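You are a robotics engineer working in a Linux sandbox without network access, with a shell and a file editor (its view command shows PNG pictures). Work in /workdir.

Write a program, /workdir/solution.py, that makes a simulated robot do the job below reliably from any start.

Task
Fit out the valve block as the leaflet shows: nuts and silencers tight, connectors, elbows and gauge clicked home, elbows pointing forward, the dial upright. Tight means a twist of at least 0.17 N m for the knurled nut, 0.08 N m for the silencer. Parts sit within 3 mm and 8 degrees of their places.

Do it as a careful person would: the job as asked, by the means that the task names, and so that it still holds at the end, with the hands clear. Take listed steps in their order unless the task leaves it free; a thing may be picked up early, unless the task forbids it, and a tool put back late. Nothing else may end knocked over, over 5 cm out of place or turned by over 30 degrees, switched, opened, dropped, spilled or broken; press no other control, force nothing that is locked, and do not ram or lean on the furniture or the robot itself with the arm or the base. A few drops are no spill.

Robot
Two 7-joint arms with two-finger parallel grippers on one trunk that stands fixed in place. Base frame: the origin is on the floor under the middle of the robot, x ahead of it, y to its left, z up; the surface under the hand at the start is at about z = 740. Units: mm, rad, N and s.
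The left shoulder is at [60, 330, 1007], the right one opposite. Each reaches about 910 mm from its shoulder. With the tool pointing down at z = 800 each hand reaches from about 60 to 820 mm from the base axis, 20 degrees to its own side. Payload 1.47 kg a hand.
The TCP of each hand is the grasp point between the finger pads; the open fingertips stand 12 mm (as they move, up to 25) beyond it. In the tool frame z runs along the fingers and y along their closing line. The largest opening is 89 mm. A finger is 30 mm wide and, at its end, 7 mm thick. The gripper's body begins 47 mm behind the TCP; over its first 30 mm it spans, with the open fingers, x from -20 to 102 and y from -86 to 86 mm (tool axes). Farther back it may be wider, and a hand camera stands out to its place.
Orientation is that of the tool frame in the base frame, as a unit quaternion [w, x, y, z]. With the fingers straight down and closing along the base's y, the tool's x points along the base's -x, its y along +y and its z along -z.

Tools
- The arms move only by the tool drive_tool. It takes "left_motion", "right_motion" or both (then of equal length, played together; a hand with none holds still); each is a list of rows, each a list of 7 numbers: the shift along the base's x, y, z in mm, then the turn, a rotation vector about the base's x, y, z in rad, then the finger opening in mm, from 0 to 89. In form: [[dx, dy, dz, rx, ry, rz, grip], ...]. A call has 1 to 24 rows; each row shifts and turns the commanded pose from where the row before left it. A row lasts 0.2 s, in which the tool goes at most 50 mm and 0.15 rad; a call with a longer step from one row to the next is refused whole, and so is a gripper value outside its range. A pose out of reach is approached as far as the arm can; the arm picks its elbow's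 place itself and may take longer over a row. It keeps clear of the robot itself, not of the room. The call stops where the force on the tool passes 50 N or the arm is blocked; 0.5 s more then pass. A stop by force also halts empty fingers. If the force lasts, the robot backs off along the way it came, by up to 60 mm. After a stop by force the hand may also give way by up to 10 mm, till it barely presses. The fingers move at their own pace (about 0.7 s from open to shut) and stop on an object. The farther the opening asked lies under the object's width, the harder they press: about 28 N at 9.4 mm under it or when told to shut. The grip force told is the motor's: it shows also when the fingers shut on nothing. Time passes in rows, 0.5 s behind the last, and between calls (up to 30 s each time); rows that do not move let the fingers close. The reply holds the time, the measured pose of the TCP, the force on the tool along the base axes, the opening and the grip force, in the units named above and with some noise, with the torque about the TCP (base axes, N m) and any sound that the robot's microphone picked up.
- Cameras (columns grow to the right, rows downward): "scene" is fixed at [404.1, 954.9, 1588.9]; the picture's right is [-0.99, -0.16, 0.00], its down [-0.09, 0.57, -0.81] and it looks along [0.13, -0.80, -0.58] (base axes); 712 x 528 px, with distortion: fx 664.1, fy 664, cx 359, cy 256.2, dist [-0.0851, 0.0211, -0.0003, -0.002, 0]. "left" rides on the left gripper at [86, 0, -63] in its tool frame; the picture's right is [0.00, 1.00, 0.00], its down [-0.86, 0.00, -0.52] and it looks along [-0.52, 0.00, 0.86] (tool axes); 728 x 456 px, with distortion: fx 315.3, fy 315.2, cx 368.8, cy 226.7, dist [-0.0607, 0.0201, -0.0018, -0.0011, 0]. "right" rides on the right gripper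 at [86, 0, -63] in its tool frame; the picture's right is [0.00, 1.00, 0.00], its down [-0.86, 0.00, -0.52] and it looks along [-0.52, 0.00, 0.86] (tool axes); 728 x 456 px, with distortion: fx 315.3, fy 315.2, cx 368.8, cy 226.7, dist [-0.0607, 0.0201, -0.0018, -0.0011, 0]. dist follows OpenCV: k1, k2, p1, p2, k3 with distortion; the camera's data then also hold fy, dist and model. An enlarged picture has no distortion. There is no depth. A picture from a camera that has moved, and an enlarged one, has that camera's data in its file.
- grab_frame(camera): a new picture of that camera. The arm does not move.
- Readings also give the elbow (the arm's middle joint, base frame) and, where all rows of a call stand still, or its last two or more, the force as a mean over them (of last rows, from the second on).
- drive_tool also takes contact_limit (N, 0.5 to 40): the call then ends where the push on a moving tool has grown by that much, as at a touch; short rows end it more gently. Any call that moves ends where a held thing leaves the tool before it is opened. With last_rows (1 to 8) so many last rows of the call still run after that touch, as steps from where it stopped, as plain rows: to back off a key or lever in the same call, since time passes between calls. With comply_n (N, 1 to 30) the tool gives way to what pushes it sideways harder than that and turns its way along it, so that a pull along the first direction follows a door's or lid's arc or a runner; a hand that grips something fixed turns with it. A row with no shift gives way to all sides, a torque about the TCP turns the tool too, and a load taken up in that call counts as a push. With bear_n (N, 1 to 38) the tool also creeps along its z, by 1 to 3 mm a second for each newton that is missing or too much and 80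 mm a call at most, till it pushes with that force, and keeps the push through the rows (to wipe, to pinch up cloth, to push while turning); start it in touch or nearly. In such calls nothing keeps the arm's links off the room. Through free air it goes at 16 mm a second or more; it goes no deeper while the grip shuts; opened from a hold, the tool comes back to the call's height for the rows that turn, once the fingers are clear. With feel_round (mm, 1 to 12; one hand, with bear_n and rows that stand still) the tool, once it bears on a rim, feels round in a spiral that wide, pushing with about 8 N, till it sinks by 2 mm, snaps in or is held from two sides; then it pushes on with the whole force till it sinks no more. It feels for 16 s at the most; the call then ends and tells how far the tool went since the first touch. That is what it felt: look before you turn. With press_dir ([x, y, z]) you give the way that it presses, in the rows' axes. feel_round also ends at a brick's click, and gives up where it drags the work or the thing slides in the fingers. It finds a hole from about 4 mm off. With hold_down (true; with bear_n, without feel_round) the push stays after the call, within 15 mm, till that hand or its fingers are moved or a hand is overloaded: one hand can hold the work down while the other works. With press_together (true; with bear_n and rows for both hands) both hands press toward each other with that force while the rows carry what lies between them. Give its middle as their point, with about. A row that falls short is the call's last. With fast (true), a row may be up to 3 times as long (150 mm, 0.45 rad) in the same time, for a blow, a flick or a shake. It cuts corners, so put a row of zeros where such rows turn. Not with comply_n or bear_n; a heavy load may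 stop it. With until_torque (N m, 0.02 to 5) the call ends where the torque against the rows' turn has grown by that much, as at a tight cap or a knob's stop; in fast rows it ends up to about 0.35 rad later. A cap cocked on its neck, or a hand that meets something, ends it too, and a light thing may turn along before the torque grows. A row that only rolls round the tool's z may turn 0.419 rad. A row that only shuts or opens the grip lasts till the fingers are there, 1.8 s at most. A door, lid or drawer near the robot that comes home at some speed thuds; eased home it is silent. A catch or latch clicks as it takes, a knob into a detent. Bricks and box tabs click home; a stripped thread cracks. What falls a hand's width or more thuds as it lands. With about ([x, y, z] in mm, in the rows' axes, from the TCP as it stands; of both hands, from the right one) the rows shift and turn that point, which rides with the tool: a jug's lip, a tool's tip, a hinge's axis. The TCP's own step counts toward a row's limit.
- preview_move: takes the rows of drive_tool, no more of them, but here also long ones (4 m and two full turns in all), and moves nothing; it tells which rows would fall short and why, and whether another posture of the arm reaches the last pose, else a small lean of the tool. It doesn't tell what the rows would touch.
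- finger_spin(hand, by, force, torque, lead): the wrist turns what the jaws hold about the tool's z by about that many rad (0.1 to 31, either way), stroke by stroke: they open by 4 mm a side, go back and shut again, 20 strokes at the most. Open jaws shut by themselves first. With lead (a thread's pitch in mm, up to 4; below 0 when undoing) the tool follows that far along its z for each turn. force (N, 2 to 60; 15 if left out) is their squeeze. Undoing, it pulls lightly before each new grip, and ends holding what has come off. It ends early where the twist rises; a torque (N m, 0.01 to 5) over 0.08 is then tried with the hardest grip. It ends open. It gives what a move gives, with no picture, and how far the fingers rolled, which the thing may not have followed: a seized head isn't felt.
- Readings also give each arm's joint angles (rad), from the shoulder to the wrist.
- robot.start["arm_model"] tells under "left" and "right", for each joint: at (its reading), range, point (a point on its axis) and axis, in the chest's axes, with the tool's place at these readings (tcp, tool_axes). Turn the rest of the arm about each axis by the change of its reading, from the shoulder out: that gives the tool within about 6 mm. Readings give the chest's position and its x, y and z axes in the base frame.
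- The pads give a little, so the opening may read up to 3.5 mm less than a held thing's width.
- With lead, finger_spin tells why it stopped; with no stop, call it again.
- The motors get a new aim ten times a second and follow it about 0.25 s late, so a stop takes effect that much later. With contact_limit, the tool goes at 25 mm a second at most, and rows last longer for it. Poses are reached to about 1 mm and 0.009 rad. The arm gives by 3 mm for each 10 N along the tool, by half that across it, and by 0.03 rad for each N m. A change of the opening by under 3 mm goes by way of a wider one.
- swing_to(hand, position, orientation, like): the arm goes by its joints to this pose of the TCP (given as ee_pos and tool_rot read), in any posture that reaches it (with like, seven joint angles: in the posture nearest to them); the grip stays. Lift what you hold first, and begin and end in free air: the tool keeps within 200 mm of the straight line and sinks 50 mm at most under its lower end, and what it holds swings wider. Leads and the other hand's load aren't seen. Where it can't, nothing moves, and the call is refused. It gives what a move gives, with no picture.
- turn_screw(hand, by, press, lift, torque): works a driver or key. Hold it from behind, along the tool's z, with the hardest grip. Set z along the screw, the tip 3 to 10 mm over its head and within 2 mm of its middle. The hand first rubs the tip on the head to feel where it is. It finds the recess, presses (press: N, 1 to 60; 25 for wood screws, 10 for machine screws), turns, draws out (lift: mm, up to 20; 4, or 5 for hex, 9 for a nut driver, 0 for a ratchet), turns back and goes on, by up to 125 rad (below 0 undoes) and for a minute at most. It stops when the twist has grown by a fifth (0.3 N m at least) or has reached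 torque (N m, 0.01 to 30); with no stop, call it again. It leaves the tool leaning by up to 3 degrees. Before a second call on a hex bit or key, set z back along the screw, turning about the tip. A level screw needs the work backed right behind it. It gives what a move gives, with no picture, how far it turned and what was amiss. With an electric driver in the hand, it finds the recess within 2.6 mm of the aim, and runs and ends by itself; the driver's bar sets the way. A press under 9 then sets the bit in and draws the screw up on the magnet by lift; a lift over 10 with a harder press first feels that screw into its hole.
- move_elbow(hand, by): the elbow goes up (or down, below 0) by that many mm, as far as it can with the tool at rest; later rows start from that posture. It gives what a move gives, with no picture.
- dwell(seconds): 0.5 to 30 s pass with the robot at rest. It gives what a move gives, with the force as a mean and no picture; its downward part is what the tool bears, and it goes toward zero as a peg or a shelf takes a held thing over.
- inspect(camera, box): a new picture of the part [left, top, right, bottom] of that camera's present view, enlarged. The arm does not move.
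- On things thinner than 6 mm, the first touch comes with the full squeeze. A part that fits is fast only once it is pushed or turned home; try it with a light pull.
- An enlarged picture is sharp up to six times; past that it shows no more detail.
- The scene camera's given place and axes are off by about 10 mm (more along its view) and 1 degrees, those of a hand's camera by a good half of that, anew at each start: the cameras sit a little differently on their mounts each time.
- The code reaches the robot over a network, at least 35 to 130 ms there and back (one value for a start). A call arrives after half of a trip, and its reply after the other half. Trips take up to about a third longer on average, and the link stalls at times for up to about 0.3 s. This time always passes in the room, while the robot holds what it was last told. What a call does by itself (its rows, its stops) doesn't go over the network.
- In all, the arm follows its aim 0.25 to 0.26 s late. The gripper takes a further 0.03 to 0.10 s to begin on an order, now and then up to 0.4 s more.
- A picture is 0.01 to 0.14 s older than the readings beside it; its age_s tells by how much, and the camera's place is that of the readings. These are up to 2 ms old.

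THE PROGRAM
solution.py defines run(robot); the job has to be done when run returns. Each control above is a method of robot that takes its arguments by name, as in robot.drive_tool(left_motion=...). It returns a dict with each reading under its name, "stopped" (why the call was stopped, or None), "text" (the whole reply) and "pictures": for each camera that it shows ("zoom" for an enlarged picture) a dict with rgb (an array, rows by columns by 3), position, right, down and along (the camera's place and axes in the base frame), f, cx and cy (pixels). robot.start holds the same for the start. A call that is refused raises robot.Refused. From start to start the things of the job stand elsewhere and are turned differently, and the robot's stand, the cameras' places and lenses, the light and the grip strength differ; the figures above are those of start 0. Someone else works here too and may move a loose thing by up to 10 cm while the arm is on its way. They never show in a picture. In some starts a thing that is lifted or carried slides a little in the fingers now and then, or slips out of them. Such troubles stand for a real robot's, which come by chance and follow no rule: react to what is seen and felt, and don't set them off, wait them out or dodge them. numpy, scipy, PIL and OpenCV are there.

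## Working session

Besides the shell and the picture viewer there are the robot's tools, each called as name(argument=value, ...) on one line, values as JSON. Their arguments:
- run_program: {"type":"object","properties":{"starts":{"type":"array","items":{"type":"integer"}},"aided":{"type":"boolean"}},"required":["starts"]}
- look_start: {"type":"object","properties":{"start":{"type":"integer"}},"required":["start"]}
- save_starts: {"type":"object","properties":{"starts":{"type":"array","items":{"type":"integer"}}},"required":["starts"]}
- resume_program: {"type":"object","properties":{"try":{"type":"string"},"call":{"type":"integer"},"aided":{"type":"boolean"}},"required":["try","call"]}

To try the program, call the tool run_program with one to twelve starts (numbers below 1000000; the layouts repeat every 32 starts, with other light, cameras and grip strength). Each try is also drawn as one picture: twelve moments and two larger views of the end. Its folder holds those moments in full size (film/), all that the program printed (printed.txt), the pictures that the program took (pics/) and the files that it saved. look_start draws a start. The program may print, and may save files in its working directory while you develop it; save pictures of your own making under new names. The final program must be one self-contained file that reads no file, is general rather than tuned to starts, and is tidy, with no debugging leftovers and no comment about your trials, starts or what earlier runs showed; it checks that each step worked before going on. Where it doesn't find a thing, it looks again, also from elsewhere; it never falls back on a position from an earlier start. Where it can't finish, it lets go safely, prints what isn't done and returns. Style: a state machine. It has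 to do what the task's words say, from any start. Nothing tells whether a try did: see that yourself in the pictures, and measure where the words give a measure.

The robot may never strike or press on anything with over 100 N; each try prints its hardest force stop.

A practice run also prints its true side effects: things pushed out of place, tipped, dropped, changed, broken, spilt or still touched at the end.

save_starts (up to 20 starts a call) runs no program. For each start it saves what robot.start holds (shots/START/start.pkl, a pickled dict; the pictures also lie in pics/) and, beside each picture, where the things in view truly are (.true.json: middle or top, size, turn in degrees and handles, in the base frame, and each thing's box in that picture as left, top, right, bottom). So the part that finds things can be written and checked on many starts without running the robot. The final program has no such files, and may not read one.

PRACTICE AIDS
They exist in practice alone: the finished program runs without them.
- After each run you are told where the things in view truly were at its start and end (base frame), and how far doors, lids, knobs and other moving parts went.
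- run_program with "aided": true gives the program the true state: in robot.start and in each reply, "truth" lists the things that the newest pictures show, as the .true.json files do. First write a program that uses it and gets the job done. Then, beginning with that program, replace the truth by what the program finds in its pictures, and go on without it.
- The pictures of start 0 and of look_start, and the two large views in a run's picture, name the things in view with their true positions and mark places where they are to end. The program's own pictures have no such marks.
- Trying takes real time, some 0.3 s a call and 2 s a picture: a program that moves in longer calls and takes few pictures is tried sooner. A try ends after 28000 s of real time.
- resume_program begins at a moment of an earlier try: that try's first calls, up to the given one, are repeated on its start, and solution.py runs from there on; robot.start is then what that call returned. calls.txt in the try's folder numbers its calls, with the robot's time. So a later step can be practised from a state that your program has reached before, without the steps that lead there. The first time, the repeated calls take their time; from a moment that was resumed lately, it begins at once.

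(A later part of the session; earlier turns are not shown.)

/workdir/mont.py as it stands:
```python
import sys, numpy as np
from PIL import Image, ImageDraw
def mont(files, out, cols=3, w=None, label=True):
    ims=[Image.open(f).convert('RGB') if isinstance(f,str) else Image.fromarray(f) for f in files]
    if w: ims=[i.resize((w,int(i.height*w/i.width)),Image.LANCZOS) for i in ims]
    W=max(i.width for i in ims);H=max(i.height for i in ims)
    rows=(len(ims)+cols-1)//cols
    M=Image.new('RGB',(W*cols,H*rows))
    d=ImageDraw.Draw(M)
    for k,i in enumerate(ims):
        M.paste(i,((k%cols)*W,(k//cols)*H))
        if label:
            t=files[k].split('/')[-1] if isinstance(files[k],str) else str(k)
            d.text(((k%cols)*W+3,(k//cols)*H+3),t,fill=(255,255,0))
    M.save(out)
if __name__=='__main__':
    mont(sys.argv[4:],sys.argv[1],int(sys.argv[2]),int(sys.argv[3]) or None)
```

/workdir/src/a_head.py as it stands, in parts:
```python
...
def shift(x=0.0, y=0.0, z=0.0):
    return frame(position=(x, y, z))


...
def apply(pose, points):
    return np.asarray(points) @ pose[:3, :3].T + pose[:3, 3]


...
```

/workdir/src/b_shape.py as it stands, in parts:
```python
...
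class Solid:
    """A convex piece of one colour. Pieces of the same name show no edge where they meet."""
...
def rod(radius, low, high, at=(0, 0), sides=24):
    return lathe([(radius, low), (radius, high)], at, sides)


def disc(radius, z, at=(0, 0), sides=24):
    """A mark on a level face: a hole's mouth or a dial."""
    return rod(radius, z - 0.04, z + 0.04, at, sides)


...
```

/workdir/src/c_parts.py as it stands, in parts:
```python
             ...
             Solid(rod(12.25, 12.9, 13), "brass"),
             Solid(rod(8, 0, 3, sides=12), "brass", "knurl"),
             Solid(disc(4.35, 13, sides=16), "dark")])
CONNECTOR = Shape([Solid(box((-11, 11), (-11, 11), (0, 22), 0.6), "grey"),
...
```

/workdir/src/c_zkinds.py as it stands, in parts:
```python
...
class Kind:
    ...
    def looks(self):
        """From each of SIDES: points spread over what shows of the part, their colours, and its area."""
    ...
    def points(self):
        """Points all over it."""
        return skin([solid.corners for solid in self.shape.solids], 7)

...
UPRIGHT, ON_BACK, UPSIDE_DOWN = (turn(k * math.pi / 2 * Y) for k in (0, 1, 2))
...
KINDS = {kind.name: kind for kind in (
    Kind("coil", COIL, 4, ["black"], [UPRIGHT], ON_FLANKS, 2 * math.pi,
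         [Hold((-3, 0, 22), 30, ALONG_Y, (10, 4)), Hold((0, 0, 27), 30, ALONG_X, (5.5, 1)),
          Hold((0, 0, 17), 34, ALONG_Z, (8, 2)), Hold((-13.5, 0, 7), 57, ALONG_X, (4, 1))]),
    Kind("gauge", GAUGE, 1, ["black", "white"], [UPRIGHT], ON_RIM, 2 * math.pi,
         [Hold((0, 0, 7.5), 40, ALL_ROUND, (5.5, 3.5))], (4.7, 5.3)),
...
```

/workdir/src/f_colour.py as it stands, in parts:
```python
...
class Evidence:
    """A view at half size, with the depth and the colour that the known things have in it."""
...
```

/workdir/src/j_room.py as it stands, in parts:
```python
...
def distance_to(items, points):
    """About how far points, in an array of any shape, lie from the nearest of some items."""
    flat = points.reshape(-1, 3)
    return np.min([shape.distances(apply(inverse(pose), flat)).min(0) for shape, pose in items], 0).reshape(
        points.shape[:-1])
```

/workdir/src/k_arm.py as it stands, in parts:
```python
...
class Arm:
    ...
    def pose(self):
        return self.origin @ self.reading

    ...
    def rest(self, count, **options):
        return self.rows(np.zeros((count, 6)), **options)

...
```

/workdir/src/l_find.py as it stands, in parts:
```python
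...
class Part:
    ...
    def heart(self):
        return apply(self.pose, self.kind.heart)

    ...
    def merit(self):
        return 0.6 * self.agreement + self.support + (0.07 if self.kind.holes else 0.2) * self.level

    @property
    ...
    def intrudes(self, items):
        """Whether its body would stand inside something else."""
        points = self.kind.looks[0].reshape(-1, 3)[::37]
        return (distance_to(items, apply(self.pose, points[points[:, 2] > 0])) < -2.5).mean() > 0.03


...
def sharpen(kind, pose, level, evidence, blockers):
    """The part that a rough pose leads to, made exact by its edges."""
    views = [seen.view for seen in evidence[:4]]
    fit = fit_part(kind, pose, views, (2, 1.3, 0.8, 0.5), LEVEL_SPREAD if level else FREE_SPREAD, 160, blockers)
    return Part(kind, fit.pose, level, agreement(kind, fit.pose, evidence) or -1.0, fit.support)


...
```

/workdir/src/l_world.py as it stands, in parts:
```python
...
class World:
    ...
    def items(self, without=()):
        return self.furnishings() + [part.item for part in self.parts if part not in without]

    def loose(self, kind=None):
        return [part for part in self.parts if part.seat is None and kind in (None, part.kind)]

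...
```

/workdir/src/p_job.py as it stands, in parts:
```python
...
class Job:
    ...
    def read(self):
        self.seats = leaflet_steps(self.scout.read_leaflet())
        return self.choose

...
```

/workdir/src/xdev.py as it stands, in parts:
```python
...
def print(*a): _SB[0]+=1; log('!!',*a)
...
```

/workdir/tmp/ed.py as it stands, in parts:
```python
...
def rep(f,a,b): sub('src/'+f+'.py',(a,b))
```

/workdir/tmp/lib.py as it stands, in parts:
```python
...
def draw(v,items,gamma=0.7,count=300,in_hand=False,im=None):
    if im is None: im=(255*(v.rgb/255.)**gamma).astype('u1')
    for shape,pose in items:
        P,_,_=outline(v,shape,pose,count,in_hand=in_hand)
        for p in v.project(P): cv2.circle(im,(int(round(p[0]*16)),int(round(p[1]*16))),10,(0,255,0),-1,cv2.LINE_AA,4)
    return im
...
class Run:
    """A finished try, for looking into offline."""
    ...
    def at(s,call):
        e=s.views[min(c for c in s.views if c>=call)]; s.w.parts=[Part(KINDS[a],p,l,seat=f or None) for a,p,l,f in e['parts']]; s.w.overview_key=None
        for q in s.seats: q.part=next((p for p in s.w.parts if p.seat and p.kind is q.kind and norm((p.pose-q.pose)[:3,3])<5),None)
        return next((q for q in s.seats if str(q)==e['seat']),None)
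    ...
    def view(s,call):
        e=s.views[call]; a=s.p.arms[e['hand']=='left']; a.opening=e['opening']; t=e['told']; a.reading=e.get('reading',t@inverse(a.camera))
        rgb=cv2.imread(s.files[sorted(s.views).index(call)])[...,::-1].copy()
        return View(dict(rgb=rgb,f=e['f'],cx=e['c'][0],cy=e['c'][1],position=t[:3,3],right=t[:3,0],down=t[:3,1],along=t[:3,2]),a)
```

```bash
cd /workdir && cat src/m_pilot.py src/j_room.py
```

```text
# ---------------------------------------------------------------------------- getting around

TRAVEL_Z = BENCH_Z + 165
SWIVELS = (0.0, 0.35, -0.35, 0.7)
HAND_BALLS = np.array([(0, 0, -20, 65), (0, 0, -120, 60), (85, 0, -80, 35)])


def viewing_poses(target, distances):
    """Poses of the tool, from all sides, at which its camera has a point in view."""
    poses = []
    for yaw, lean in itertools.product(np.arange(12) * math.pi / 6 - 0.15, (0, 0.27, 0.54)):
        tool = turn(yaw * Z) @ turn(lean * Y) @ DOWN
        camera = tool @ CAMERA_IN_TOOL
        for below, distance in itertools.product((-0.25, 0, 0.25), distances):
            line = camera[:3, :3] @ (0, math.sin(below), math.cos(below))
            poses.append(shift(*(target - distance * line - camera[:3, 3])) @ tool)
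    return np.array(poses)


def leant(arm, pose, angle):
    """A pose of the tool, with the wrist leant toward the shoulder."""
    return nudge(pose, np.r_[0, 0, 0, angle * unit(np.cross(Z, arm.chain.shoulder - pose[:3, 3]))], pose[:3, 3])


def robot_balls(arm, joints):
    """Centres and radii of balls that cover an arm and its hand, for many postures."""
    centres = np.hstack([arm.chain.balls(joints), spread_out(arm.chain.tool_poses(joints), HAND_BALLS[:, :3])])
    return centres, np.concatenate([ARM_BALLS[:, 4], HAND_BALLS[:, 3]])


class Pilot:
    """Takes the arms from place to place without touching anything. One works while the other is parked."""

    def __init__(self, robot, world):
        self.world = world
        self.arms = [Arm(robot, "right"), Arm(robot, "left")]

    def other(self, arm):
        return self.arms[arm is self.arms[0]]

    @staticmethod
    def parking_pose(arm):
        return shift(*(arm.chain.shoulder + (210, 20 + 50 * arm.side, 75))) @ turn(0.8 * arm.side * Z) @ DOWN

    def parked(self):
        return {arm: arm.chain.solve(self.parking_pose(arm)[None])[0] for arm in self.arms}

    def arm_room(self, arm, joints):
        """How far the arm stays from the wall, the leaflet, what is on the bench, its camera and the parked arm."""
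        centres, radii = robot_balls(arm, joints)
        links, sizes = centres[:, :-3], radii[:-3]
        room = np.minimum(distance_to(self.world.tall(), links), links[..., 2] + 8 - self.world.overview().at(links, 48))
        own = norm(links[:, :12] - centres[:, -1:]) - sizes[:12] - radii[-1]
        others, other_sizes = robot_balls(self.other(arm), self.parked[self.other(arm)])
        apart = norm(centres[:, 6::2, None] - others[:, 7::2]) - radii[6::2, None] - other_sizes[7::2] - 15
        return np.min([(room - sizes).min(1), own.min(1), apart.min((1, 2))], 0)

    def postures(self, arm, poses):
        """Postures for poses of the tool, and which of them the arm can take clear of the room."""
        joints, found = np.zeros((len(poses), 7)), np.zeros(len(poses), bool)
        open_cases = np.flatnonzero(norm(poses[:, :3, 3] - 290 * poses[:, :3, 2] - arm.chain.shoulder) < 760)
        for swivel in SWIVELS:
            if len(open_cases):
                joints[open_cases], reached = arm.chain.solve(poses[open_cases], swivel)
                found[open_cases] = reached & (self.arm_room(arm, joints[open_cases]) > 14)
                open_cases = open_cases[reached & ~found[open_cases]]
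        return joints, found

    def free_air(self, poses, opening, load=None):
        """How much room the hand and the points of its load have to spare, at each of some poses."""
        points = hand_points(round(opening))
        points = spread_out(poses, points if load is None else np.vstack([points, load]))
        return np.minimum(points[..., 2] - self.world.overview().at(points, 12) - 12,
                          distance_to(self.world.tall(), points) - 6).min(1)

    def way_is_free(self, arm, start, end, load):
        """Whether a move by the joints has room to spare, or at least loses none that it began with."""
        joints = np.linspace(start, end, int(np.abs(end - start).max() / 0.04) + 3)
        room = np.minimum(self.arm_room(arm, joints) - 8, self.free_air(arm.chain.tool_poses(joints), arm.opening, load))
        return room[1:].min() > min(0, room[0] - 1) and room[-1] > 0

    def within_reach(self, arm, pose):
        """A pose, leant as little as the length of the arm needs."""
        poses = np.array([leant(arm, pose, lean) for lean in (0, 0.012, 0.025, 0.05)])
        return poses[self.postures(arm, poses)[1].argmax()]

    def above(self, arm, pose, heights, load=None):
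        """A pose in free air over another, as (pose, joints), or None. It leans where the arm is too short."""
        off_wall = unit(pose[:3, 3] * (-1, -1, 0))
        poses = np.array([shift(*(height * Z + away * off_wall)) @ leant(arm, pose, lean)
                          for lean in (0, 0.06, 0.13, 0.22, 0.33) for height in heights for away in (0, 10)])
        poses = poses[self.free_air(poses, arm.opening, load) > 2]
        joints, found = self.postures(arm, poses)
        return (poses[found][0], joints[found][0]) if found.any() else None

    def route(self, arm, pose, joints, load):
        """The stops of a free way to a pose, or None."""
        hubs = np.array([shift(*(arm.chain.shoulder + (x, y * arm.side, z))) @ turn(1.57 * arm.side * k * Z) @ DOWN
                         for x, y, z in ((330, -10, 10), (340, -100, -30)) for k in (1, 2, 3)])
        up, down = (self.above(arm, end, [max(TRAVEL_Z - end[2, 3], 40)], load) for end in (arm.pose, pose))
        stops = [stop for stop in ((arm.pose, arm.joints), up, *zip(hubs, self.postures(arm, hubs)[0]), down,
                                   (pose, joints)) if stop]
        ways = {0: []}
        for _ in range(4):
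            for start, end in itertools.product(list(ways), range(len(stops) - 1, 0, -1)):
                if end not in ways and self.way_is_free(arm, stops[start][1], stops[end][1], load):
                    ways[end] = ways[start] + [stops[end]]
                    if end == len(stops) - 1:
                        return ways[end]
        return None

    def travel(self, arm, pose, load=None):
        """Brings the tool from free air to a pose in free air."""
        self.park(self.other(arm))
        self.follow_route(arm, pose, load)

    def follow_route(self, arm, pose, load=None):
        joints, found = self.postures(arm, pose[None])
        stops = self.route(arm, pose, joints[0], load) if found[0] else None
        if stops is None:
            raise Setback(f"no free way for the {arm.hand} arm")
        for stop in stops:
            arm.swing(*stop)

    def come_over(self, arm, pose, load=None):
        """Brings the tool to the lowest place in free air over a pose."""
        stop = self.above(arm, pose, np.arange(20, 200, 12), load)
        if not stop:
            raise Setback(f"the {arm.hand} arm has no room there")
        self.travel(arm, stop[0], load)

    def lift(self, arm, load=None):
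        """Goes straight up from among the things."""
        rise = self.world.headroom(arm.pose, arm.opening, load)
        if rise and arm.drive(raised(arm.aim, rise), 6, contact_limit=15) and arm.opening > 2.5:
            raise Setback(f"the {arm.hand} hand is caught")

    def leave(self, arm, load=None):
        """Goes up from among the things, and on into free air."""
        if self.free_air(arm.pose[None], arm.opening, load)[0] < 0:
            self.lift(arm, load)
            stop = self.above(arm, arm.pose, np.arange(5, 200, 12), load)
            if stop:
                self.go_straight(arm, stop[0])

    def low_ways(self, arm, pose, ends, load):
        """Ways to a pose that keep close over the things, those first from which a load would fall least."""
        relief, opening, middle = self.world.relief(), round(arm.opening), load.mean(0)
        points = np.vstack([load, pad_points(opening)[::2], body_points(opening)])
        start, end = apply(arm.aim, middle), apply(pose, middle)
        length = norm((end - start)[:2])
        shares = np.linspace(0, 1, int(max(length / 10, np.abs(ends[1] - ends[0]).max() / 0.08)) + 2)[:, None]
        ways = []
        for (begin, finish), bulge in itertools.product(((0, 1), (0.35, 1), (0, 0.65)), (0, 0.15, -0.15, 0.35, -0.35, None)):
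            poses = arm.chain.tool_poses(ends[0] + (ends[1] - ends[0]) * np.clip((shares - begin) / (finish - begin), 0, 1))
            track = (poses[:, :3, 3] + poses[:, :3, :3] @ middle if bulge is None else
                     start + shares * (end - start) + np.sin(math.pi * shares) * bulge * np.cross(Z, end - start))
            poses[:, :3, 3] = track * (1, 1, 0) - poses[:, :3, :3] @ middle
            places = spread_out(poses, points)
            needed = (relief.at(places, 7.5) - places[..., 2]).max(1) + 10
            heights = (needed - np.maximum(np.abs(shares - shares.T) - shares[1], 0) * (length + 50)).max(1)
            poses[:, 2, 3] += heights
            falls = heights + places[:, :len(load), 2].min(1) - BENCH_Z
            near_edge = np.clip((-180 - track[:, 0]) / 30, 0, 9)
            if falls.max() < 200:
                risk = ((falls + 15) * (1 + near_edge)).mean() * (norm(np.diff(track[:, :2], axis=0)).sum() + 20)
                ways.append((risk * (1 + 0.03 * (begin - finish)), poses))
        return [poses for _, poses in sorted(ways, key=lambda way: way[0])]

    def low_way(self, arm, pose, load):
        """The best of the low ways that the arm can follow smoothly, or None."""
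        ends, found = self.postures(arm, np.array([arm.aim, pose]))
        for poses in self.low_ways(arm, pose, ends, load) if found.all() else ():
            joints, fine = self.postures(arm, poses[::2])
            if fine.all() and np.abs(np.diff([ends[0], *joints, ends[1]], axis=0)).max() < 1.0:
                return [*poses, raised(pose, max(poses[-1, 2, 3] - pose[2, 3], 0))]
        return None

    def carry(self, arm, pose, load):
        """Takes a load to over a pose, slowly and low over the bench where the arm has room for that."""
        poses = self.low_way(arm, pose, load)
        if not poses:
            self.leave(arm, load)
            self.come_over(arm, pose, load)
        elif stopped := arm.drive(poses, 16):
            raise Setback(f"the {arm.hand} arm was {stopped}")

    def park(self, arm):
        if norm((arm.aim - self.parking_pose(arm))[:3, 3]) > 10:
            self.follow_route(arm, self.parking_pose(arm))

    def go_straight(self, arm, pose):
        """A short move. It is made by the joints, which is more exact, where the hand then keeps to the straight line."""
        for (joints,), (found,) in (self.postures(arm, pose[None]), arm.chain.solve(pose[None], start=arm.joints)):
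            start, middle, end = spread_out(arm.chain.tool_poses(np.linspace(arm.joints, joints, 3)), HAND_BALLS[::2, :3])
            if found and norm(middle - (start + end) / 2).max() < 2.5 and np.abs(joints - arm.joints).max() < 1:
                arm.swing(pose, joints)
                return
        if stopped := arm.drive(pose, 5, contact_limit=10):
            raise Setback(f"the {arm.hand} arm was {stopped}")

    def glide(self, arm, pose, within=9.0):
        """A short move, repeated until the tool stands within a tolerance."""
        self.go_straight(arm, pose)
        for share in (0.0, 0.7, 0.7):
            if norm((arm.pose - pose)[:2, 3]) > within:
                self.go_straight(arm, shift(*share * (arm.aim - arm.pose)[:3, 3]) @ pose)
        if norm((arm.pose - pose)[:3, 3]) > 6:
            arm.aim = arm.pose
            raise Setback(f"the {arm.hand} arm does not reach")
        arm.aim = pose

    def look(self, arm, target, span, distances, cost):
        """A picture of a point from the reachable place that costs least. None if there is none."""
        if arm.grip < WIDEST:
            arm.set_grip(WIDEST)
        poses = viewing_poses(target, distances)
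        poses = poses[np.argsort(cost(poses @ CAMERA_IN_TOOL))[:150]]
        poses = poses[self.free_air(poses, arm.opening) > 2]
        joints, found = self.postures(arm, poses)
        costs = cost(poses @ CAMERA_IN_TOOL) + 0.1 * norm(joints - arm.joints)
        for k in sorted(np.flatnonzero(found), key=costs.__getitem__)[:3]:
            try:
                self.travel(arm, poses[k])
            except Setback:
                continue
            return arm.picture(target, span)
        return None


# --------------------------------------------------------------------------------- obstacles

class Relief:
    """The height of whatever stands on the bench, over a square round a point."""

    def __init__(self, items, centre, radius, cell, floor=BENCH_Z):
        self.cell, self.corner = cell, np.asarray(centre[:2], float) - radius
        size = int(2 * radius / cell) + 1
        self.heights = np.full((size, size), floor, np.float32)
        self.grown = {0: self.heights}
        for shape, pose in items:
            for solid in shape.solids:
                self.add(solid, pose)

    def plus(self, items):
        """A new relief with more things on it."""
        relief = copy.copy(self)
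        relief.heights = self.heights.copy()
        relief.grown = {0: relief.heights}
        for shape, pose in items:
            for solid in shape.solids:
                relief.add(solid, pose)
        return relief

    def add(self, solid, pose):
        cells = (apply(pose, solid.corners)[:, :2] - self.corner) / self.cell
        low = np.maximum(np.floor(cells.min(0)), 0).astype(int)
        high = np.minimum(np.ceil(cells.max(0)) + 1, len(self.heights)).astype(int)
        if (high <= low).any():
            return
        planes = (solid.planes @ inverse(pose)).astype(np.float32)
        xs, ys = (np.float32(self.corner[k] + self.cell * np.arange(low[k], high[k])) for k in (0, 1))
        slack = 0.35 * self.cell * norm(planes[:, :2]) - planes[:, 3]
        rise = np.where(np.abs(planes[:, 2]) < 1e-4, 1e-4, planes[:, 2])
        levels = (slack - planes[:, 0] * xs[:, None, None] - planes[:, 1] * ys[:, None]) / rise
        top, bottom = levels[..., rise > 0].min(2), levels[..., rise < 0].max(2)
        patch = self.heights[low[0]:high[0], low[1]:high[1]]
        np.maximum(patch, np.where(top >= bottom, top, -999), out=patch)

    def at(self, points, margin=0):
        """The greatest height within a margin to the side of each point."""
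        if margin not in self.grown:
            reach = np.arange(-int(margin / self.cell), int(margin / self.cell) + 1) * self.cell
            kernel = (np.hypot(*np.meshgrid(reach, reach)) <= margin + 0.01).astype(np.uint8)
            self.grown[margin] = cv2.dilate(self.heights, kernel)
        cells = np.clip((points[..., :2] - self.corner) / self.cell + 0.5, 0, len(self.heights) - 1).astype(np.int32)
        return self.grown[margin][cells[..., 0], cells[..., 1]]

    def clears(self, points, margin, over):
        """For rows of points: whether all of a row stand clear of the relief."""
        return (points[..., 2] - self.at(points, margin)).min(-1) >= over


def spread_out(poses, points):
    """The same points at each of many poses."""
    return np.float32(points) @ np.float32(poses[:, :3, :3]).transpose(0, 2, 1) + np.float32(poses[:, None, :3, 3])


def distance_to(items, points):
    """About how far points, in an array of any shape, lie from the nearest of some items."""
    flat = points.reshape(-1, 3)
    return np.min([shape.distances(apply(inverse(pose), flat)).min(0) for shape, pose in items], 0).reshape(
        points.shape[:-1])
```

```bash
cd /workdir && cat src/n_plan.py; cat tmp/sb.sh tmp/lg.sh tmp/v.py tmp/ed.py
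```

```text
# ---------------------------------------------------------------------------- planning a move

TILTS = np.radians(np.arange(-165, 181, 15))
GAPS = ((6.0, 4.5, 0.0), (4.0, 3.0, 0.25), (2.5, 1.5, 0.7))     # of each pad from the part and from others, and the cost
FIRST_TURN = 2.5        # by which a thread is started, before the part is let go
STEEPEST = math.radians(62)
STAGING_SPOTS = ([(RACK_X, y, RACK_TOP) for y in (22, -22, 67, -67, 112, -117)]
                 + [(-88, y, BENCH_Z) for y in (0, 60, -60, 120, -120)])


class Grips:
    """All ways to grip a kind of part: the tool's poses in the part's frame, and the pads' distances."""

    def __init__(self, kind):
        rows = []
        for rank, hold in enumerate(kind.holds):
            pads = pad_points(hold.width + 1.5)
            for tilt, depth, side in itertools.product(TILTS, hold.depths, (0, 5, -5, 10, -10)):
                in_pad = turn(tilt * Y) @ shift(side, 0, depth - fingertip(hold.width))
                tools = shift(*hold.middle) @ np.array(hold.turns) @ in_pad
                free = distance_to([(kind.shape, HERE)], spread_out(tools[:1 if len(tools) > 12 else None], pads)).min(1) > 0
                cost = 0.003 * side ** 2 + 0.07 * (hold.depths[0] - depth) + 0.1 * rank * (1 + rank)
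                rows += [(tool, hold.width, cost) for tool in tools[np.resize(free, len(tools))]]
        self.tools, self.widths, self.costs = map(np.array, zip(*rows))
        self.axial = (self.tools[:, 2, 2] < -0.999) & (self.widths >= min(14, kind.holds[0].width))


grips_of = functools.lru_cache(None)(Grips)


@dataclass
class Move:
    """A plan to take a part and set it down."""
    part: Part
    arm: Arm
    grip: int               # its place in the kind's Grips
    tool: np.ndarray        # the tool's pose in the part's frame
    width: float            # between the pads
    gaps: tuple             # of each pad from the part, before taking it and after letting it go
    goal: np.ndarray        # the part's pose in the end
    purpose: str            # "fit", "hole", "ground" or "drag"
    entry: float            # how far over its goal the part may first touch


def lean_of(tools):
    return np.arccos(np.clip(-tools[..., 2, 2], -1, 1))


def lean_costs(tools, askew_limit=0.42):
    """What it costs that tools are not upright; infinite where they cannot come straight down round a part."""
    lean, askew = lean_of(tools), np.abs(tools[..., 2, 1])
    return np.where((lean < STEEPEST) & (askew < askew_limit), lean + lean ** 4 + 4 * askew ** 2 + askew, np.inf)


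def posture_costs(joints):
    """What it costs that the wrist is nearly straight or at its last turn, or that the arm is nearly stretched."""
    return 1.0 * (joints[:, 5] < 0.3) + 0.3 * (np.abs(joints[:, 6]) > 2.7) + 0.5 * np.maximum(1.1 - joints[:, 3], 0)


def finger_gaps(tools, widths, relief, own=None):
    """For poses of the tool: the row of GAPS with which the hand has room to open, or -1. own: the part's relief."""
    rows = np.full(len(tools), -1)
    for width in np.unique(widths):
        left = np.flatnonzero(widths == width)
        left = left[relief.clears(spread_out(tools[left], pad_points(width)), 1.5, 1.0)]
        for row, (gap, margin, _) in enumerate(GAPS):
            pads = spread_out(tools[left], pad_points(width + 2 * gap))
            free = relief.clears(pads, margin, 1.0)
            if own:
                free &= own.clears(pads, 1.0, 0.5)
            free[free] = relief.clears(spread_out(tools[left[free]], body_points(width + 2 * gap)), 7.5, 5)
            rows[left[free]], left = row, left[~free]
    return rows


def spun(pose, yaws):
    """A pose, turned by each of some angles about the upright line through its origin."""
    return [nudge(pose, np.r_[0, 0, 0, yaw * Z], pose[:3, 3]) for yaw in yaws]


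class Planner:
    """Chooses the arm, the grip and the place for the next move of a part."""

    def __init__(self, world, pilot):
        self.world, self.pilot = world, pilot

    def reaches(self, arm, tools, hover):
        """At which poses the arm can work, and stand some way above."""
        joints, found = self.pilot.postures(arm, tools)
        if found.any():
            upper, fine = self.pilot.postures(arm, raised(tools[found], hover))
            found[found] = fine & (np.abs(upper - joints[found]).max(1) < 0.6)
        return joints, found

    def picks(self, part, allowed, relief):
        """The ways to take a part with some of its grips, as rows of arm, grip, row of GAPS, cost and joints."""
        grips = grips_of(part.kind)
        costs = grips.costs + lean_costs(part.pose @ grips.tools)
        chosen = np.flatnonzero(allowed & np.isfinite(costs))
        own = Relief([part.item], part.heart, 70, 1.0, -999)
        gaps = finger_gaps(part.pose @ grips.tools[chosen], grips.widths[chosen], relief, own)
        chosen, gaps = chosen[gaps >= 0], gaps[gaps >= 0]
        costs = costs[chosen] + np.array(GAPS)[gaps, 2]
        leans = np.round(lean_of(part.pose @ grips.tools[chosen]) / math.radians(15))
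        rows = []
        for (index, arm), lean in itertools.product(enumerate(self.pilot.arms), np.unique(leans)):
            order, enough = np.argsort(costs), len(rows) + 130
            for batch in np.array_split(order[leans[order] == lean], (leans == lean).sum() // 200 + 1):
                joints, found = self.reaches(arm, part.pose @ grips.tools[chosen[batch]], 42)
                effort = 0.02 * norm(joints - arm.joints) + posture_costs(joints)
                rows += np.column_stack([np.full(len(batch), index), chosen[batch], gaps[batch],
                                         costs[batch] + effort, joints])[found].tolist()
                if len(rows) > enough:
                    break
        return np.reshape(rows, (-1, 11))

    def moves(self, part, picks, goals, goal_costs, entry, purpose, relief, askew_limit=0.1, roll=0.0):
        """Pairings of a pick with a goal that the hand has room and reach for: the cheapest, then ever others.

        roll: how far the wrist is to turn on at the goal.
        """
        grips, goals = grips_of(part.kind), np.reshape(goals, (-1, 4, 4))
        arms, chosen, gaps = picks[:, :3].astype(int).T
        tools = np.float32(goals) @ np.float32(grips.tools[chosen, None])
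        costs = picks[:, 3:4] + goal_costs + lean_costs(tools, askew_limit)
        order = np.argsort(costs, None)[:min(np.isfinite(costs).sum(), 6000)]
        used = np.zeros(len(goals), bool)
        for batch in np.array_split(order, len(order) // 300 + 1):
            pick, goal = np.unravel_index(batch[~used[batch % max(len(goals), 1)]], costs.shape)
            rows = finger_gaps(tools[pick, goal], grips.widths[chosen[pick]], relief)
            totals = np.where(rows < 0, np.inf, costs[pick, goal] + 0.5 * np.array(GAPS)[rows, 2])
            for index, arm in enumerate(self.pilot.arms):
                mine = np.flatnonzero((arms[pick] == index) & (rows >= 0))
                joints, found = self.reaches(arm, np.float64(tools[pick[mine], goal[mine]]), entry + 18)
                found &= joints[:, 6] * arm.chain.roll_sense + roll < arm.chain.limits[6, 1] - 0.1 * roll
                totals[mine] += np.where(found, 0.06 * norm(joints - picks[pick[mine], 4:]) + posture_costs(joints), np.inf)
            for best in np.argsort(totals)[:np.isfinite(totals).sum()]:
                if not used[goal[best]]:
                    grip, pose = chosen[pick[best]], goals[goal[best]]
                    yield Move(part, self.pilot.arms[arms[pick[best]]], grip, grips.tools[grip], grips.widths[grip],
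                               (GAPS[gaps[pick[best]]][0], GAPS[rows[best]][0]), pose, purpose, entry)
                    used |= (norm((goals - pose)[:, :3, 3]) < 35) & (goals[:, :3, 2] @ pose[:3, 2] > 0.7)

    def to_seat(self, part, seat, relief):
        """A move straight to the seat, with the fingers along the part's axis. A slight lean lengthens the reach."""
        kind = part.kind
        picks = self.picks(part, grips_of(kind).axial, relief)
        on_rack = part.pose[2, 2] > 0.99 and part.pose[2, 3] > RACK_TOP - 2
        for lean in (0, 0.025, 0.05) if on_rack else (0,):
            goals = [nudge(goal, np.r_[0, 0, 0, 0, -lean, 0], goal[:3, 3] + seat.entry / 2 * Z)
                     for goal in spun(seat.place, np.arange(0, 6.28, kind.period or math.pi / 12))]
            for move in self.moves(part, picks, goals, 0.0, seat.entry, "fit", relief,
                                   roll=FIRST_TURN * (seat.joint == "screw")):
                return move
        return None

    @staticmethod
    def free_spots(part, spots, relief):
        """Those of some spots that have room for a part, the roomiest first, with their costs."""
        free = []
        for rank, spot in enumerate(spots):
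            rings = [rod(radius, 0, 0)[:24] + spot for radius in part.kind.shape.radius * np.array([0, 0.5, 1, 1.6, 2.2])]
            blocked = relief.at(np.array(rings), 7.5).max(1) > spot[2] + 1.5
            if not blocked[:3].any() and norm((part.heart - spot)[:2]) > 15:
                free.append((0.02 * rank + 0.3 * (spot[2] < RACK_TOP) + 0.2 * blocked.sum(), spot))
        return sorted(free)[:4]

    def into_holes(self, part, picks, relief):
        """Moves that stand a part with its stem in a hole of the rack. It may be let go a little short."""
        holes = [(RACK_X, y, RACK_TOP) for radius in part.kind.holes for y, bore in RACK_HOLES if bore == radius]
        rows = [(goal, cost + 0.06 * short) for cost, spot in self.free_spots(part, holes, relief) for short in (0, 2, 4)
                for goal in spun(raised(shift(*spot), part.kind.proud + short), np.arange(12) * math.pi / 6)]
        return self.moves(part, picks, [row[0] for row in rows], np.array([row[1] for row in rows]),
                          part.kind.stem - part.kind.proud, "hole", relief)

    def onto_spots(self, part, picks, relief, rests, askew_limit=0.1):
        """Moves to a free spot, where the part is to stand or lie in one of some ways."""
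        kind = part.kind
        rests = [shift(*(depth_below(kind, rest[None, :3, :3]) * Z - apply(rest, kind.heart))) @ rest for rest in rests]
        rows = [(pose @ rest, cost) for cost, spot in self.free_spots(part, STAGING_SPOTS, relief)
                for pose in spun(shift(*spot), np.arange(12) * math.pi / 6) for rest in rests]
        return self.moves(part, picks, [row[0] for row in rows], np.array([row[1] for row in rows]), 3.0, "ground",
                          relief, askew_limit)

    def aside(self, part, picks, relief):
        """Moves to a free spot that do not tilt the part."""
        return self.onto_spots(part, picks, relief, [frame(part.pose[:3, :3])], 0.45)

    def towards_seat(self, part, seat, relief, stops):
        """The first move of a way to the seat with so many stops at most: aside, lying down, then upright."""
        move = self.to_seat(part, seat, relief)
        if move or not stops:
            return move
        picks = self.picks(part, True, relief)
        upright = self.into_holes(part, picks, relief) if part.kind.holes else self.onto_spots(part, picks, relief, [UPRIGHT])
        lying = self.onto_spots(part, picks, relief, part.kind.sides)
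        for left, moves in enumerate((upright, lying, self.aside(part, picks, relief))[:stops]):
            for move in itertools.islice(moves, 4):
                settled = raised(move.goal, (RACK_TOP + part.kind.proud - move.goal[2, 3]) * (move.purpose == "hole"))
                if self.towards_seat(Part(part.kind, settled), seat, relief, left):
                    return move
        return None

    def make_room(self, part):
        """A move that takes away a loose neighbour which keeps the fingers from a part."""
        near = [other for other in self.world.loose() if other is not part
                and norm(other.heart - part.heart) < 15 + part.kind.shape.radius + other.kind.shape.radius]
        if near and len(self.picks(part, True, self.world.relief(without=[part, *near]))):
            for other in sorted(near, key=lambda other: norm(other.heart - part.heart)):
                relief = self.world.relief(without=[other])
                for move in self.aside(other, self.picks(other, True, relief), relief):
                    return move
        return None

    def sliding_ways(self, part, relief):
        """Straight ways on which a part can slide, as rows of shifts; first those that end where it can be taken."""
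        points, ways = apply(part.pose, part.kind.points), []
        for angle, length in itertools.product(np.arange(24) * math.pi / 12, (20, 35, 55, 80)):
            track = np.linspace(0, length, length // 3)[:, None, None] * (math.cos(angle), math.sin(angle), 0)
            rubs = (relief.at(points + track) > points[:, 2] + 1.5).mean(1)
            crowd = np.mean([relief.at(points + track[-1], margin) > points[:, 2].min() + 3 for margin in (7.5, 15, 22)])
            end = part.heart + track[-1]
            far = max(min(norm(end - arm.chain.shoulder)[0] for arm in self.pilot.arms) - 720, 0)
            if rubs.max() < rubs[0] + 0.015 and end[0, 0] > -230 and relief.at(end)[0] > points[:, 2].min() - 12:
                room = min(distance_to(self.world.tall(), end)[0], 70)
                ways.append((crowd + 0.002 * length + 0.008 * far - 0.015 * room, track))
        tracks = [track for _, track in sorted(ways, key=lambda way: way[0])[:24]]
        for track in tracks:
            if len(self.picks(Part(part.kind, shift(*track[-1, 0]) @ part.pose), True, relief)) > 5:
                yield track
        yield from tracks

    def drag(self, part, relief):
        """A move that slides a part under the shut fingertips."""
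        points = apply(part.pose, part.kind.points)
        top = points[(points[:, 2] - 0.5 * norm((points - part.heart)[:, :2])).argmax(), 2]
        stances = [(0, 0), (0, 10), (0, -10)] + [(lean, 12 * np.sign(lean)) for lean in (0.12, -0.12, 0.25, -0.25, 0.5, -0.5)]
        tools = np.array([shift(*part.heart) @ spin @ turn(lean * Y) @ shift(ahead, side, -fingertip(0))
                          for lean, ahead in stances for side in (0, 4, -4) for spin in ALL_ROUND])
        tools[:, 2, 3] += top - spread_out(tools, pad_points(0))[..., 2].min(1)
        for track in self.sliding_ways(part, relief):
            free = tools[np.all([relief.clears(spread_out(tools, pad_points(0)) + step, 3.0, 2)
                                 & relief.clears(spread_out(tools, body_points(0)) + step, 7.5, 8) for step in track], 0)]
            for arm in self.pilot.arms if len(free) else ():
                (starts, fine), (ends, also) = (self.reaches(arm, shift(*step[0]) @ free, 42) for step in track[[0, -1]])
                for tool in free[fine & also & (np.abs(ends - starts).max(1) < 0.6)]:
                    goal = shift(*track[-1, 0]) @ part.pose
                    return Move(part, arm, 0, inverse(part.pose) @ tool, 0, (0, 0), goal, "drag", 0)
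        return None

    def put_down(self, move):
        """Another goal for the part that was taken with a move: any free spot."""
        part, relief = move.part, self.world.relief()
        picks = np.array([[self.pilot.arms.index(move.arm), move.grip, 0, 0, *move.arm.joints]])
        rests = part.kind.sides if part.kind.holes else [UPRIGHT]
        return next(itertools.chain(self.onto_spots(part, picks, relief, rests), self.aside(part, picks, relief)), None)

    def soon_hemmed_in(self, parts, seats):
        """One of some parts, behind the block, that the fingers will hardly get at once the seats are filled."""
        fitted = [(seat.kind.shape, seat.pose) for seat in seats]
        return next((part for part in parts if part.heart[0] > 0 and distance_to(fitted, part.heart[None])[0] < 70
                     and len(self.picks(part, True, self.world.relief(without=[part]).plus(fitted))) < 6), None)

    def plan(self, part, seat, failures):
        """The next move that brings a part nearer to a seat, or else into the open. None if there is none.

        After failures to take the part, it is given more room.
        """
        relief = self.world.relief(without=[part])
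        if part.kind is not seat.kind:
            return next(self.aside(part, self.picks(part, True, relief), relief), None) or self.drag(part, relief)
        if seat.has_entered(part.pose):
            return self.to_seat(part, seat, relief)
        more_room = failures % 3 == 2 and (self.make_room(part) or self.drag(part, relief))
        return more_room or self.towards_seat(part, seat, relief, 3) or self.make_room(part) or self.drag(part, relief)
#!/bin/sh
# setbacks of runs, repeated lines folded
for d in "$@"; do echo "== $d"; grep -nE '^!!|REFUSED|Error' runs/$d/log.txt | grep -v '!! check' | sed 's/!! the //; s/ at y = /@/' | awk -F: '{k=$2 $3; if(!(k in n)){o[++c]=k; f[k]=$1}; n[k]++} END{for(i=1;i<=c;i++) print f[o[i]], o[i], (n[o[i]]>1? "x" n[o[i]]:"")}' | cut -c1-150 | head -${N:-14}; done
#!/bin/sh
sed -n "$2" runs/$1/log.txt | sed 's/ the [a-z ]* at y = -\?[0-9]* call/ call/; s/ cpu [0-9]*//; s/contact_limit/cl/; s/  */ /g; s/\[ /[/g; s/ q7 [-0-9.]*//; s/ q \[[^]]*\] room [-0-9]*//; s/ Tz [-0-9.]*//' | cut -c1-${W:-200}
# v.py run:call ... -> montage of the pictures with the last fit(s) made in each
exec(open('/workdir/tmp/lib.py').read())
ims=[]; R={}
for a in sys.argv[1:]:
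    d,cs=a.split(':'); r=R.get(d) or R.setdefault(d,Run(d))
    for c in cs.split(','):
        c=min(k for k in r.views if k>=int(c)); v=r.view(c); im=(255*(v.rgb/255.)**0.6).astype('u1'); txt=''
        fs=[f for f in r.fits if f['calls'][0]==c and f['name']!='fixture']
        for f in sorted(fs,key=lambda f:-f['support'])[:1]:
            draw(v,[(KINDS[f['name']].shape,f['pose'])],in_hand=f['in_hand'],im=im,count=120); txt=' %.2f'%f['support']
        cv2.putText(im,'%s %d%s'%(d[4:],c,txt),(30,30),0,0.8,(255,255,0),2); ims.append(im)
mont(ims,'/workdir/tmp/m.png',3 if len(ims)>4 else 2,int(os.environ.get('W',520)),label=False)
def sub(f,*pairs):
    f='/workdir/'+f; s=open(f).read()
    for a,b in pairs:
        assert a in s,(f,a)
        s=s.replace(a,b)
    open(f,'w').write(s)
def cut(f,a,b,new):
    f='/workdir/'+f; s=open(f).read(); i=s.index(a); j=len(s) if b is None else s.index(b,i)
    open(f,'w').write(s[:i]+new+s[j:])

def rep(f,a,b): sub('src/'+f+'.py',(a,b))
```

```bash
cd /workdir && N=30 tmp/sb.sh 024_start13 024_start16 024_start19; grep -n "call 3[5-7][0-9] " runs/024_start13/log.txt | head -20
```

```text
== 024_start13
543 nut@-27 there is no way to take the part x10
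587 nut@-27 the part is not where it was x3
802 nut@-81 there is no way to take the part x10
935     if _N[0]>_MAXC or _SB[0]>_MAXSB or time.time()-_T0>_LIMIT raise RuntimeError('dev limit') 
937 RuntimeError dev limit 
== 024_start16
399 nut@27 there is no way to take the part 
459 nut@-27 the part is not where it was x4
500 nut@-27 there is no way to take the part x10
743 nut@-81 there is no way to take the part x4
788 nut@-81 the part is not where it was 
1177 red elbow@27 the right arm does not reach 
1581 !! Not done the nut@-27. 
== 024_start19
386 nut@81 there is no way to take the part 
524 nut@-27 the part is not where it was 
564 nut@-27 there is no way to take the part x12
711 nut@-81 there is no way to take the part x8
800 nut@-81 the part is not where it was 
843     if _N[0]>_MAXC or _SB[0]>_MAXSB or time.time()-_T0>_LIMIT raise RuntimeError('dev limit') 
845 RuntimeError dev limit 
519:# grasp the nut at y = -27 call 351 cpu 49
522:# carry the nut at y = -27 call 353 cpu 49
527:# set_down the nut at y = -27 call 357 cpu 49
529:# release the nut at y = -27 call 358 cpu 49
533:# choose the nut at y = -27 call 361 cpu 49
534:# examine the nut at y = -27 call 361 cpu 49
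544:# recover the nut at y = -27 call 364 cpu 85
545:# choose the nut at y = -27 call 364 cpu 85
546:# examine the nut at y = -27 call 364 cpu 85
558:# recover the nut at y = -27 call 366 cpu 118
559:# choose the nut at y = -27 call 366 cpu 118
560:# examine the nut at y = -27 call 366 cpu 118
572:# recover the nut at y = -27 call 368 cpu 162
573:# choose the nut at y = -27 call 368 cpu 162
574:# examine the nut at y = -27 call 368 cpu 162
582:# recover the nut at y = -27 call 370 cpu 195
583:# choose the nut at y = -27 call 370 cpu 195
584:# examine the nut at y = -27 call 370 cpu 195
588:# search the nut at y = -27 call 372 cpu 195
```

```bash
cd /workdir && cat > tmp/d1.py <<'E'
exec(open('/workdir/tmp/lib.py').read())
r=Run('024_start13')
for c in sorted(r.views):
    if 355<c<400:
        r.at(c)
        print(c,[(p.heart.round().tolist(),round(float(p.pose[2,2]),2),p.level) for p in r.w.loose(KINDS['nut'])])
E
python3 tmp/d1.py
```

```text
364 [([117.0, -392.0, -24.0], -1.0, True), ([-149.0, 23.0, -3.0], 1.0, True)]
366 [([-150.0, 23.0, -3.0], 1.0, True), ([-151.0, 23.0, -4.0], -1.0, True)]
368 [([-151.0, 23.0, -4.0], -1.0, True), ([-150.0, 23.0, -3.0], 1.0, True)]
370 [([-151.0, 23.0, -4.0], -1.0, True), ([-151.0, 22.0, -4.0], -1.0, True)]
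372 [([-151.0, 22.0, -4.0], -1.0, True), ([-151.0, 22.0, -4.0], -1.0, True)]
374 [([-151.0, 22.0, -4.0], -1.0, True)]
376 [([-151.0, 22.0, -4.0], -1.0, True)]
378 [([-151.0, 22.0, -4.0], -1.0, True)]
380 [([-151.0, 22.0, -4.0], -1.0, True)]
382 [([-151.0, 22.0, -4.0], -1.0, True)]
384 [([-151.0, 22.0, -4.0], -1.0, True)]
386 [([-151.0, 22.0, -4.0], -1.0, True)]
390 [([-151.0, 22.0, -4.0], -1.0, True)]
392 [([-151.0, 22.0, -4.0], -1.0, True)]
394 [([-151.0, 22.0, -4.0], -1.0, True)]
396 [([-151.0, 22.0, -4.0], -1.0, True)]
398 [([-151.0, 22.0, -4.0], -1.0, True)]
```

```bash
cd /workdir && cat > tmp/d1.py <<'E'
exec(open('/workdir/tmp/lib.py').read())
r=Run('024_start13')
ims=[]
for c in (364,366,372):
    r.at(364); w=r.w; t=w.loose(KINDS['nut'])[1]
    v=r.view(c); ims.append(v.rgb)
    for bal in (1,0):
        keep=Evidence.balance_rack
        if not bal: Evidence.balance_rack=lambda s,x:None
        ev=[Evidence(v,w.items(without=w.loose()))]
        Evidence.balance_rack=keep
        for pose in (t.pose, t.pose@shift(z=13)@UPSIDE_DOWN):
            f=sharpen(t.kind,pose,True,ev,w.items(without=[t])); print(c,bal,f.pose[2,2].round(1),f.heart,'agr %.2f sup %.2f merit %.2f'%(f.agreement,f.support,f.merit),f.likely)
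            if bal: ims.append(draw(v,[f.item],count=160))
mont(ims,'/workdir/tmp/m.png',3,520,label=False)
E
python3 tmp/d1.py
```

```text
364 1 1.0 [-150.02   23.43   -3.  ] agr 0.65 sup 0.93 merit 1.52 True
364 1 -1.0 [-151.42   22.96   -4.05] agr 0.86 sup 0.97 merit 1.68 True
364 0 1.0 [-150.02   23.43   -3.  ] agr 0.69 sup 0.93 merit 1.54 True
364 0 -1.0 [-151.42   22.96   -4.05] agr 0.88 sup 0.97 merit 1.70 True
366 1 1.0 [-149.76   23.16   -3.  ] agr 0.67 sup 0.93 merit 1.53 True
366 1 -1.0 [-150.72   22.1    -4.06] agr 0.88 sup 0.97 merit 1.69 True
366 0 1.0 [-149.76   23.16   -3.  ] agr 0.71 sup 0.93 merit 1.55 True
366 0 -1.0 [-150.72   22.1    -4.06] agr 0.90 sup 0.97 merit 1.71 True
372 1 1.0 [-149.73   22.84   -3.01] agr 0.66 sup 0.94 merit 1.53 True
372 1 -1.0 [-149.95   21.47   -4.02] agr 0.93 sup 0.98 merit 1.74 True
372 0 1.0 [-149.73   22.84   -3.01] agr 0.67 sup 0.94 merit 1.54 True
372 0 -1.0 [-149.95   21.47   -4.02] agr 0.94 sup 0.98 merit 1.75 True
```

View /workdir/tmp/m.png

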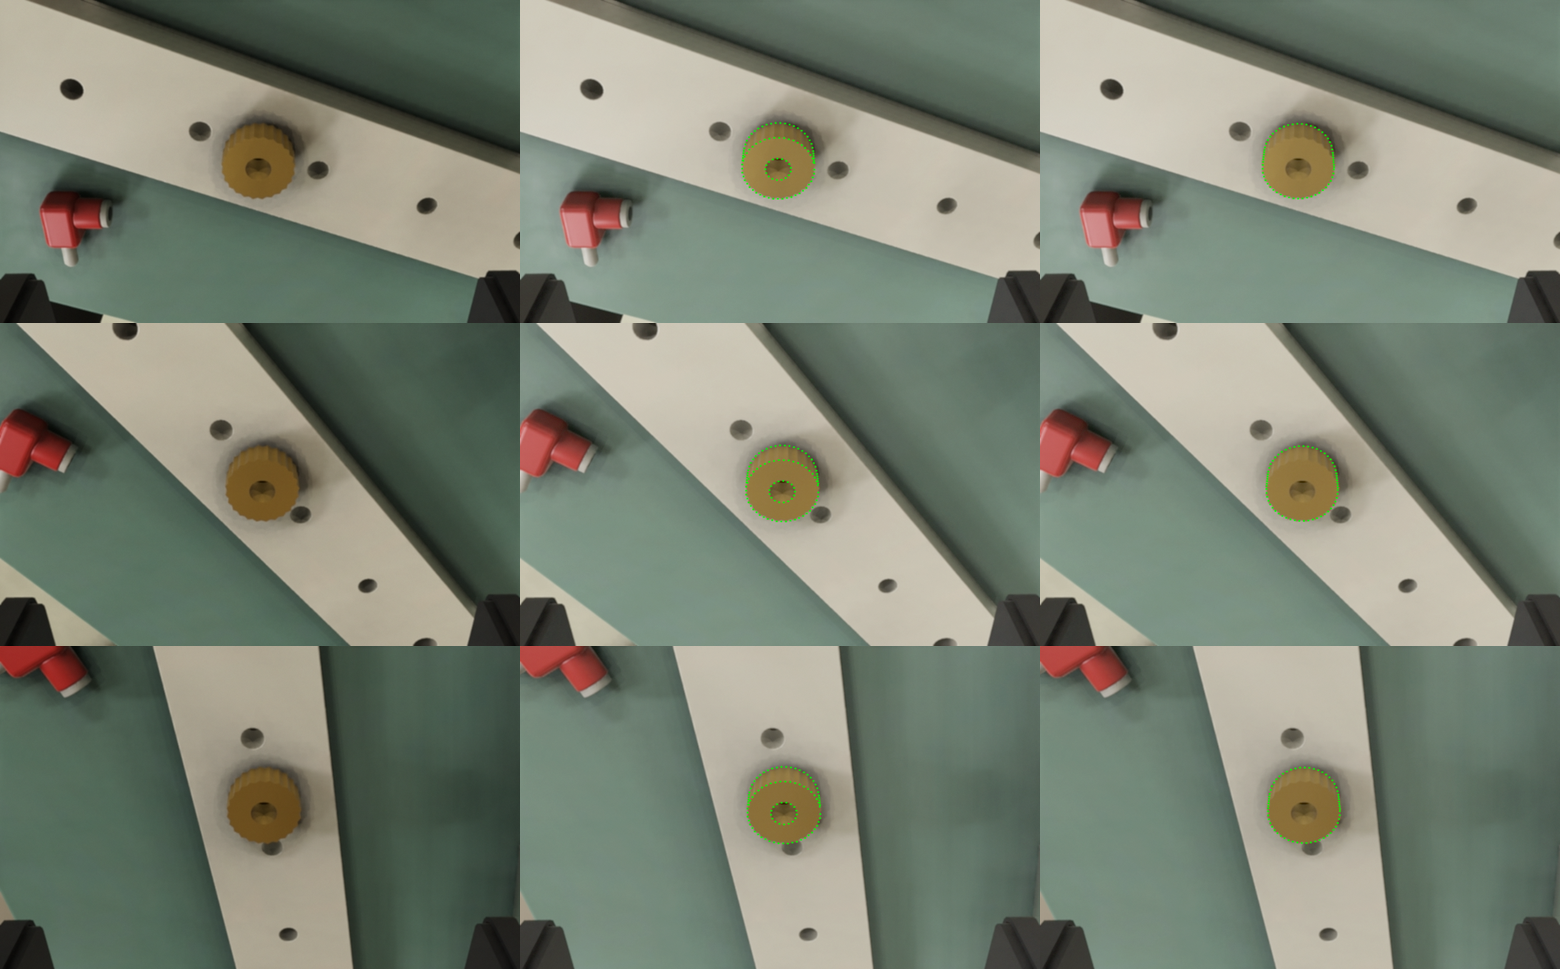

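```bash
cd /workdir && cat > tmp/e1.py <<'E'
exec(open('/workdir/tmp/ed.py').read())
rep('c_parts','''             Solid(rod(8, 0, 3, sides=12), "brass", "knurl"),
             Solid(disc(4.35, 13, sides=16), "dark")])''','''             Solid(rod(8, 0, 3, sides=12), "brass", "boss"),
             *(Solid(disc(4.35, z, sides=16), "brass", "bore") for z in (0, 13))])''')
rep('l_find','''        points = self.kind.looks[0].reshape(-1, 3)[::37]
        return (distance_to(items, apply(self.pose, points[points[:, 2] > 0])) < -2.5).mean() > 0.03''',
'''        points = self.kind.looks[0].reshape(-1, 3)[::37]
        depths = distance_to(items, apply(self.pose, np.vstack([self.kind.heart, points[points[:, 2] > 0]])))
        return depths[0] < -1 or (depths < -2.5).mean() > 0.03''')
rep('l_find','''        return 0.6 * self.agreement + self.support + (0.07 if self.kind.holes else 0.2) * self.level
''','''        usual = any(self.pose[2, :3] @ rest[2, :3] > 0.98 for rest in (UPRIGHT, *self.kind.rests))
        return 0.6 * self.agreement + self.support + (0.07 if self.kind.holes else 0.2) * self.level * (0.5 + 0.5 * usual)
''')
E
python3 tmp/e1.py; python3 tmp/d1.py; cat tmp/all.sh; cat tmp/det.py 2>/dev/null | head -40; ls tmp; ls data | tr '\n' ' '
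```

```text
364 1 1.0 [-150.01   23.46   -2.82] agr 0.86 sup 0.92 merit 1.64 True
364 1 -1.0 [-151.24   23.     -4.23] agr 0.93 sup 0.66 merit 1.31 True
364 0 1.0 [-150.01   23.46   -2.82] agr 0.90 sup 0.92 merit 1.66 True
364 0 -1.0 [-151.24   23.     -4.23] agr 0.94 sup 0.66 merit 1.32 True
366 1 1.0 [-149.75   23.17   -2.83] agr 0.83 sup 0.89 merit 1.59 True
366 1 -1.0 [-150.61   22.15   -4.21] agr 0.88 sup 0.64 merit 1.27 True
366 0 1.0 [-149.75   23.17   -2.83] agr 0.85 sup 0.89 merit 1.60 True
366 0 -1.0 [-150.61   22.15   -4.21] agr 0.90 sup 0.64 merit 1.28 True
372 1 1.0 [-149.74   22.86   -2.84] agr 0.89 sup 0.91 merit 1.64 True
372 1 -1.0 [-149.91   21.56   -4.21] agr 0.92 sup 0.64 merit 1.29 True
372 0 1.0 [-149.74   22.86   -2.84] agr 0.88 sup 0.91 merit 1.64 True
372 0 -1.0 [-149.91   21.56   -4.21] agr 0.93 sup 0.64 merit 1.30 True
(python3 tmp/det.py 0 2 3 4 5 > tmp/o1 2>&1 & python3 tmp/det.py 6 7 8 9 10 11 > tmp/o2 2>&1; wait); cat tmp/o1 tmp/o2
exec(open('tmp/lib.py').read())
for n in map(int,sys.argv[1:]):
    F,vs,tags=load(n); t=time.time(); w=World(); w.lay_out([v for v,g in zip(vs,tags) if g=='survey']); t1=time.time()
    w.update(vs,np.zeros(3),600); TR=truth(n); line=''
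    for kind in KINDS.values():
        line+=' |'+kind.name[:3]+('' if len(w.loose(kind))==kind.count else ' MISSING')
        for f in w.loose(kind):
            c=apply(F@f.pose,kind.shape.centre); d=min([norm(c-q['centre']) for q in TR if q['name'].endswith(kind.name)] or [0])
            if f.merit<1.12 or d>2.5 or not f.level: line+=' %d/%d%s%s'%(f.agreement*100,f.support*100,'' if f.level else '~%d'%np.degrees(math.acos(f.pose[2,2])),'(%.1f)'%d if d>2.5 else '')
    print(n,'%.1f %.1f'%(t1-t,time.time()-t1),line); save_world(w,f'tmp/found{n}.pkl')
Fs.pkl
S.pkl
a.py
all.sh
arm.py
ba.py
blk.pkl
cal0.pkl
cal1.pkl
core0.py
crops.py
d1.py
det.py
e1.py
ed.py
em.py
fb.py
found0.pkl
found10.pkl
found11.pkl
found2.pkl
found3.pkl
found4.pkl
found5.pkl
found6.pkl
found7.pkl
found8.pkl
found9.pkl
fp.py
fp2.py
ih.py
inhand.py
inhand2.py
inhand_a.pkl
inhand_b.pkl
layout.pkl
left0.png
left1.png
lg.sh
lib.py
m.png
m0.pkl
m2.png
mon.sh
o1
o2
pall.sh
plan.py
plot.py
prep.py
right0.png
right1.png
sb.sh
scene0.png
scene1.png
show.py
stats.py
stress.py
t1.py
t2.py
t3.py
t4.py
t5.py
t6.py
t7.py
t8.py
t9.py
v.py
z.py
0.pkl 10.pkl 11.pkl 2.pkl 3.pkl 4.pkl 5.pkl 6.pkl 7.pkl 8.pkl 9.pkl 
```

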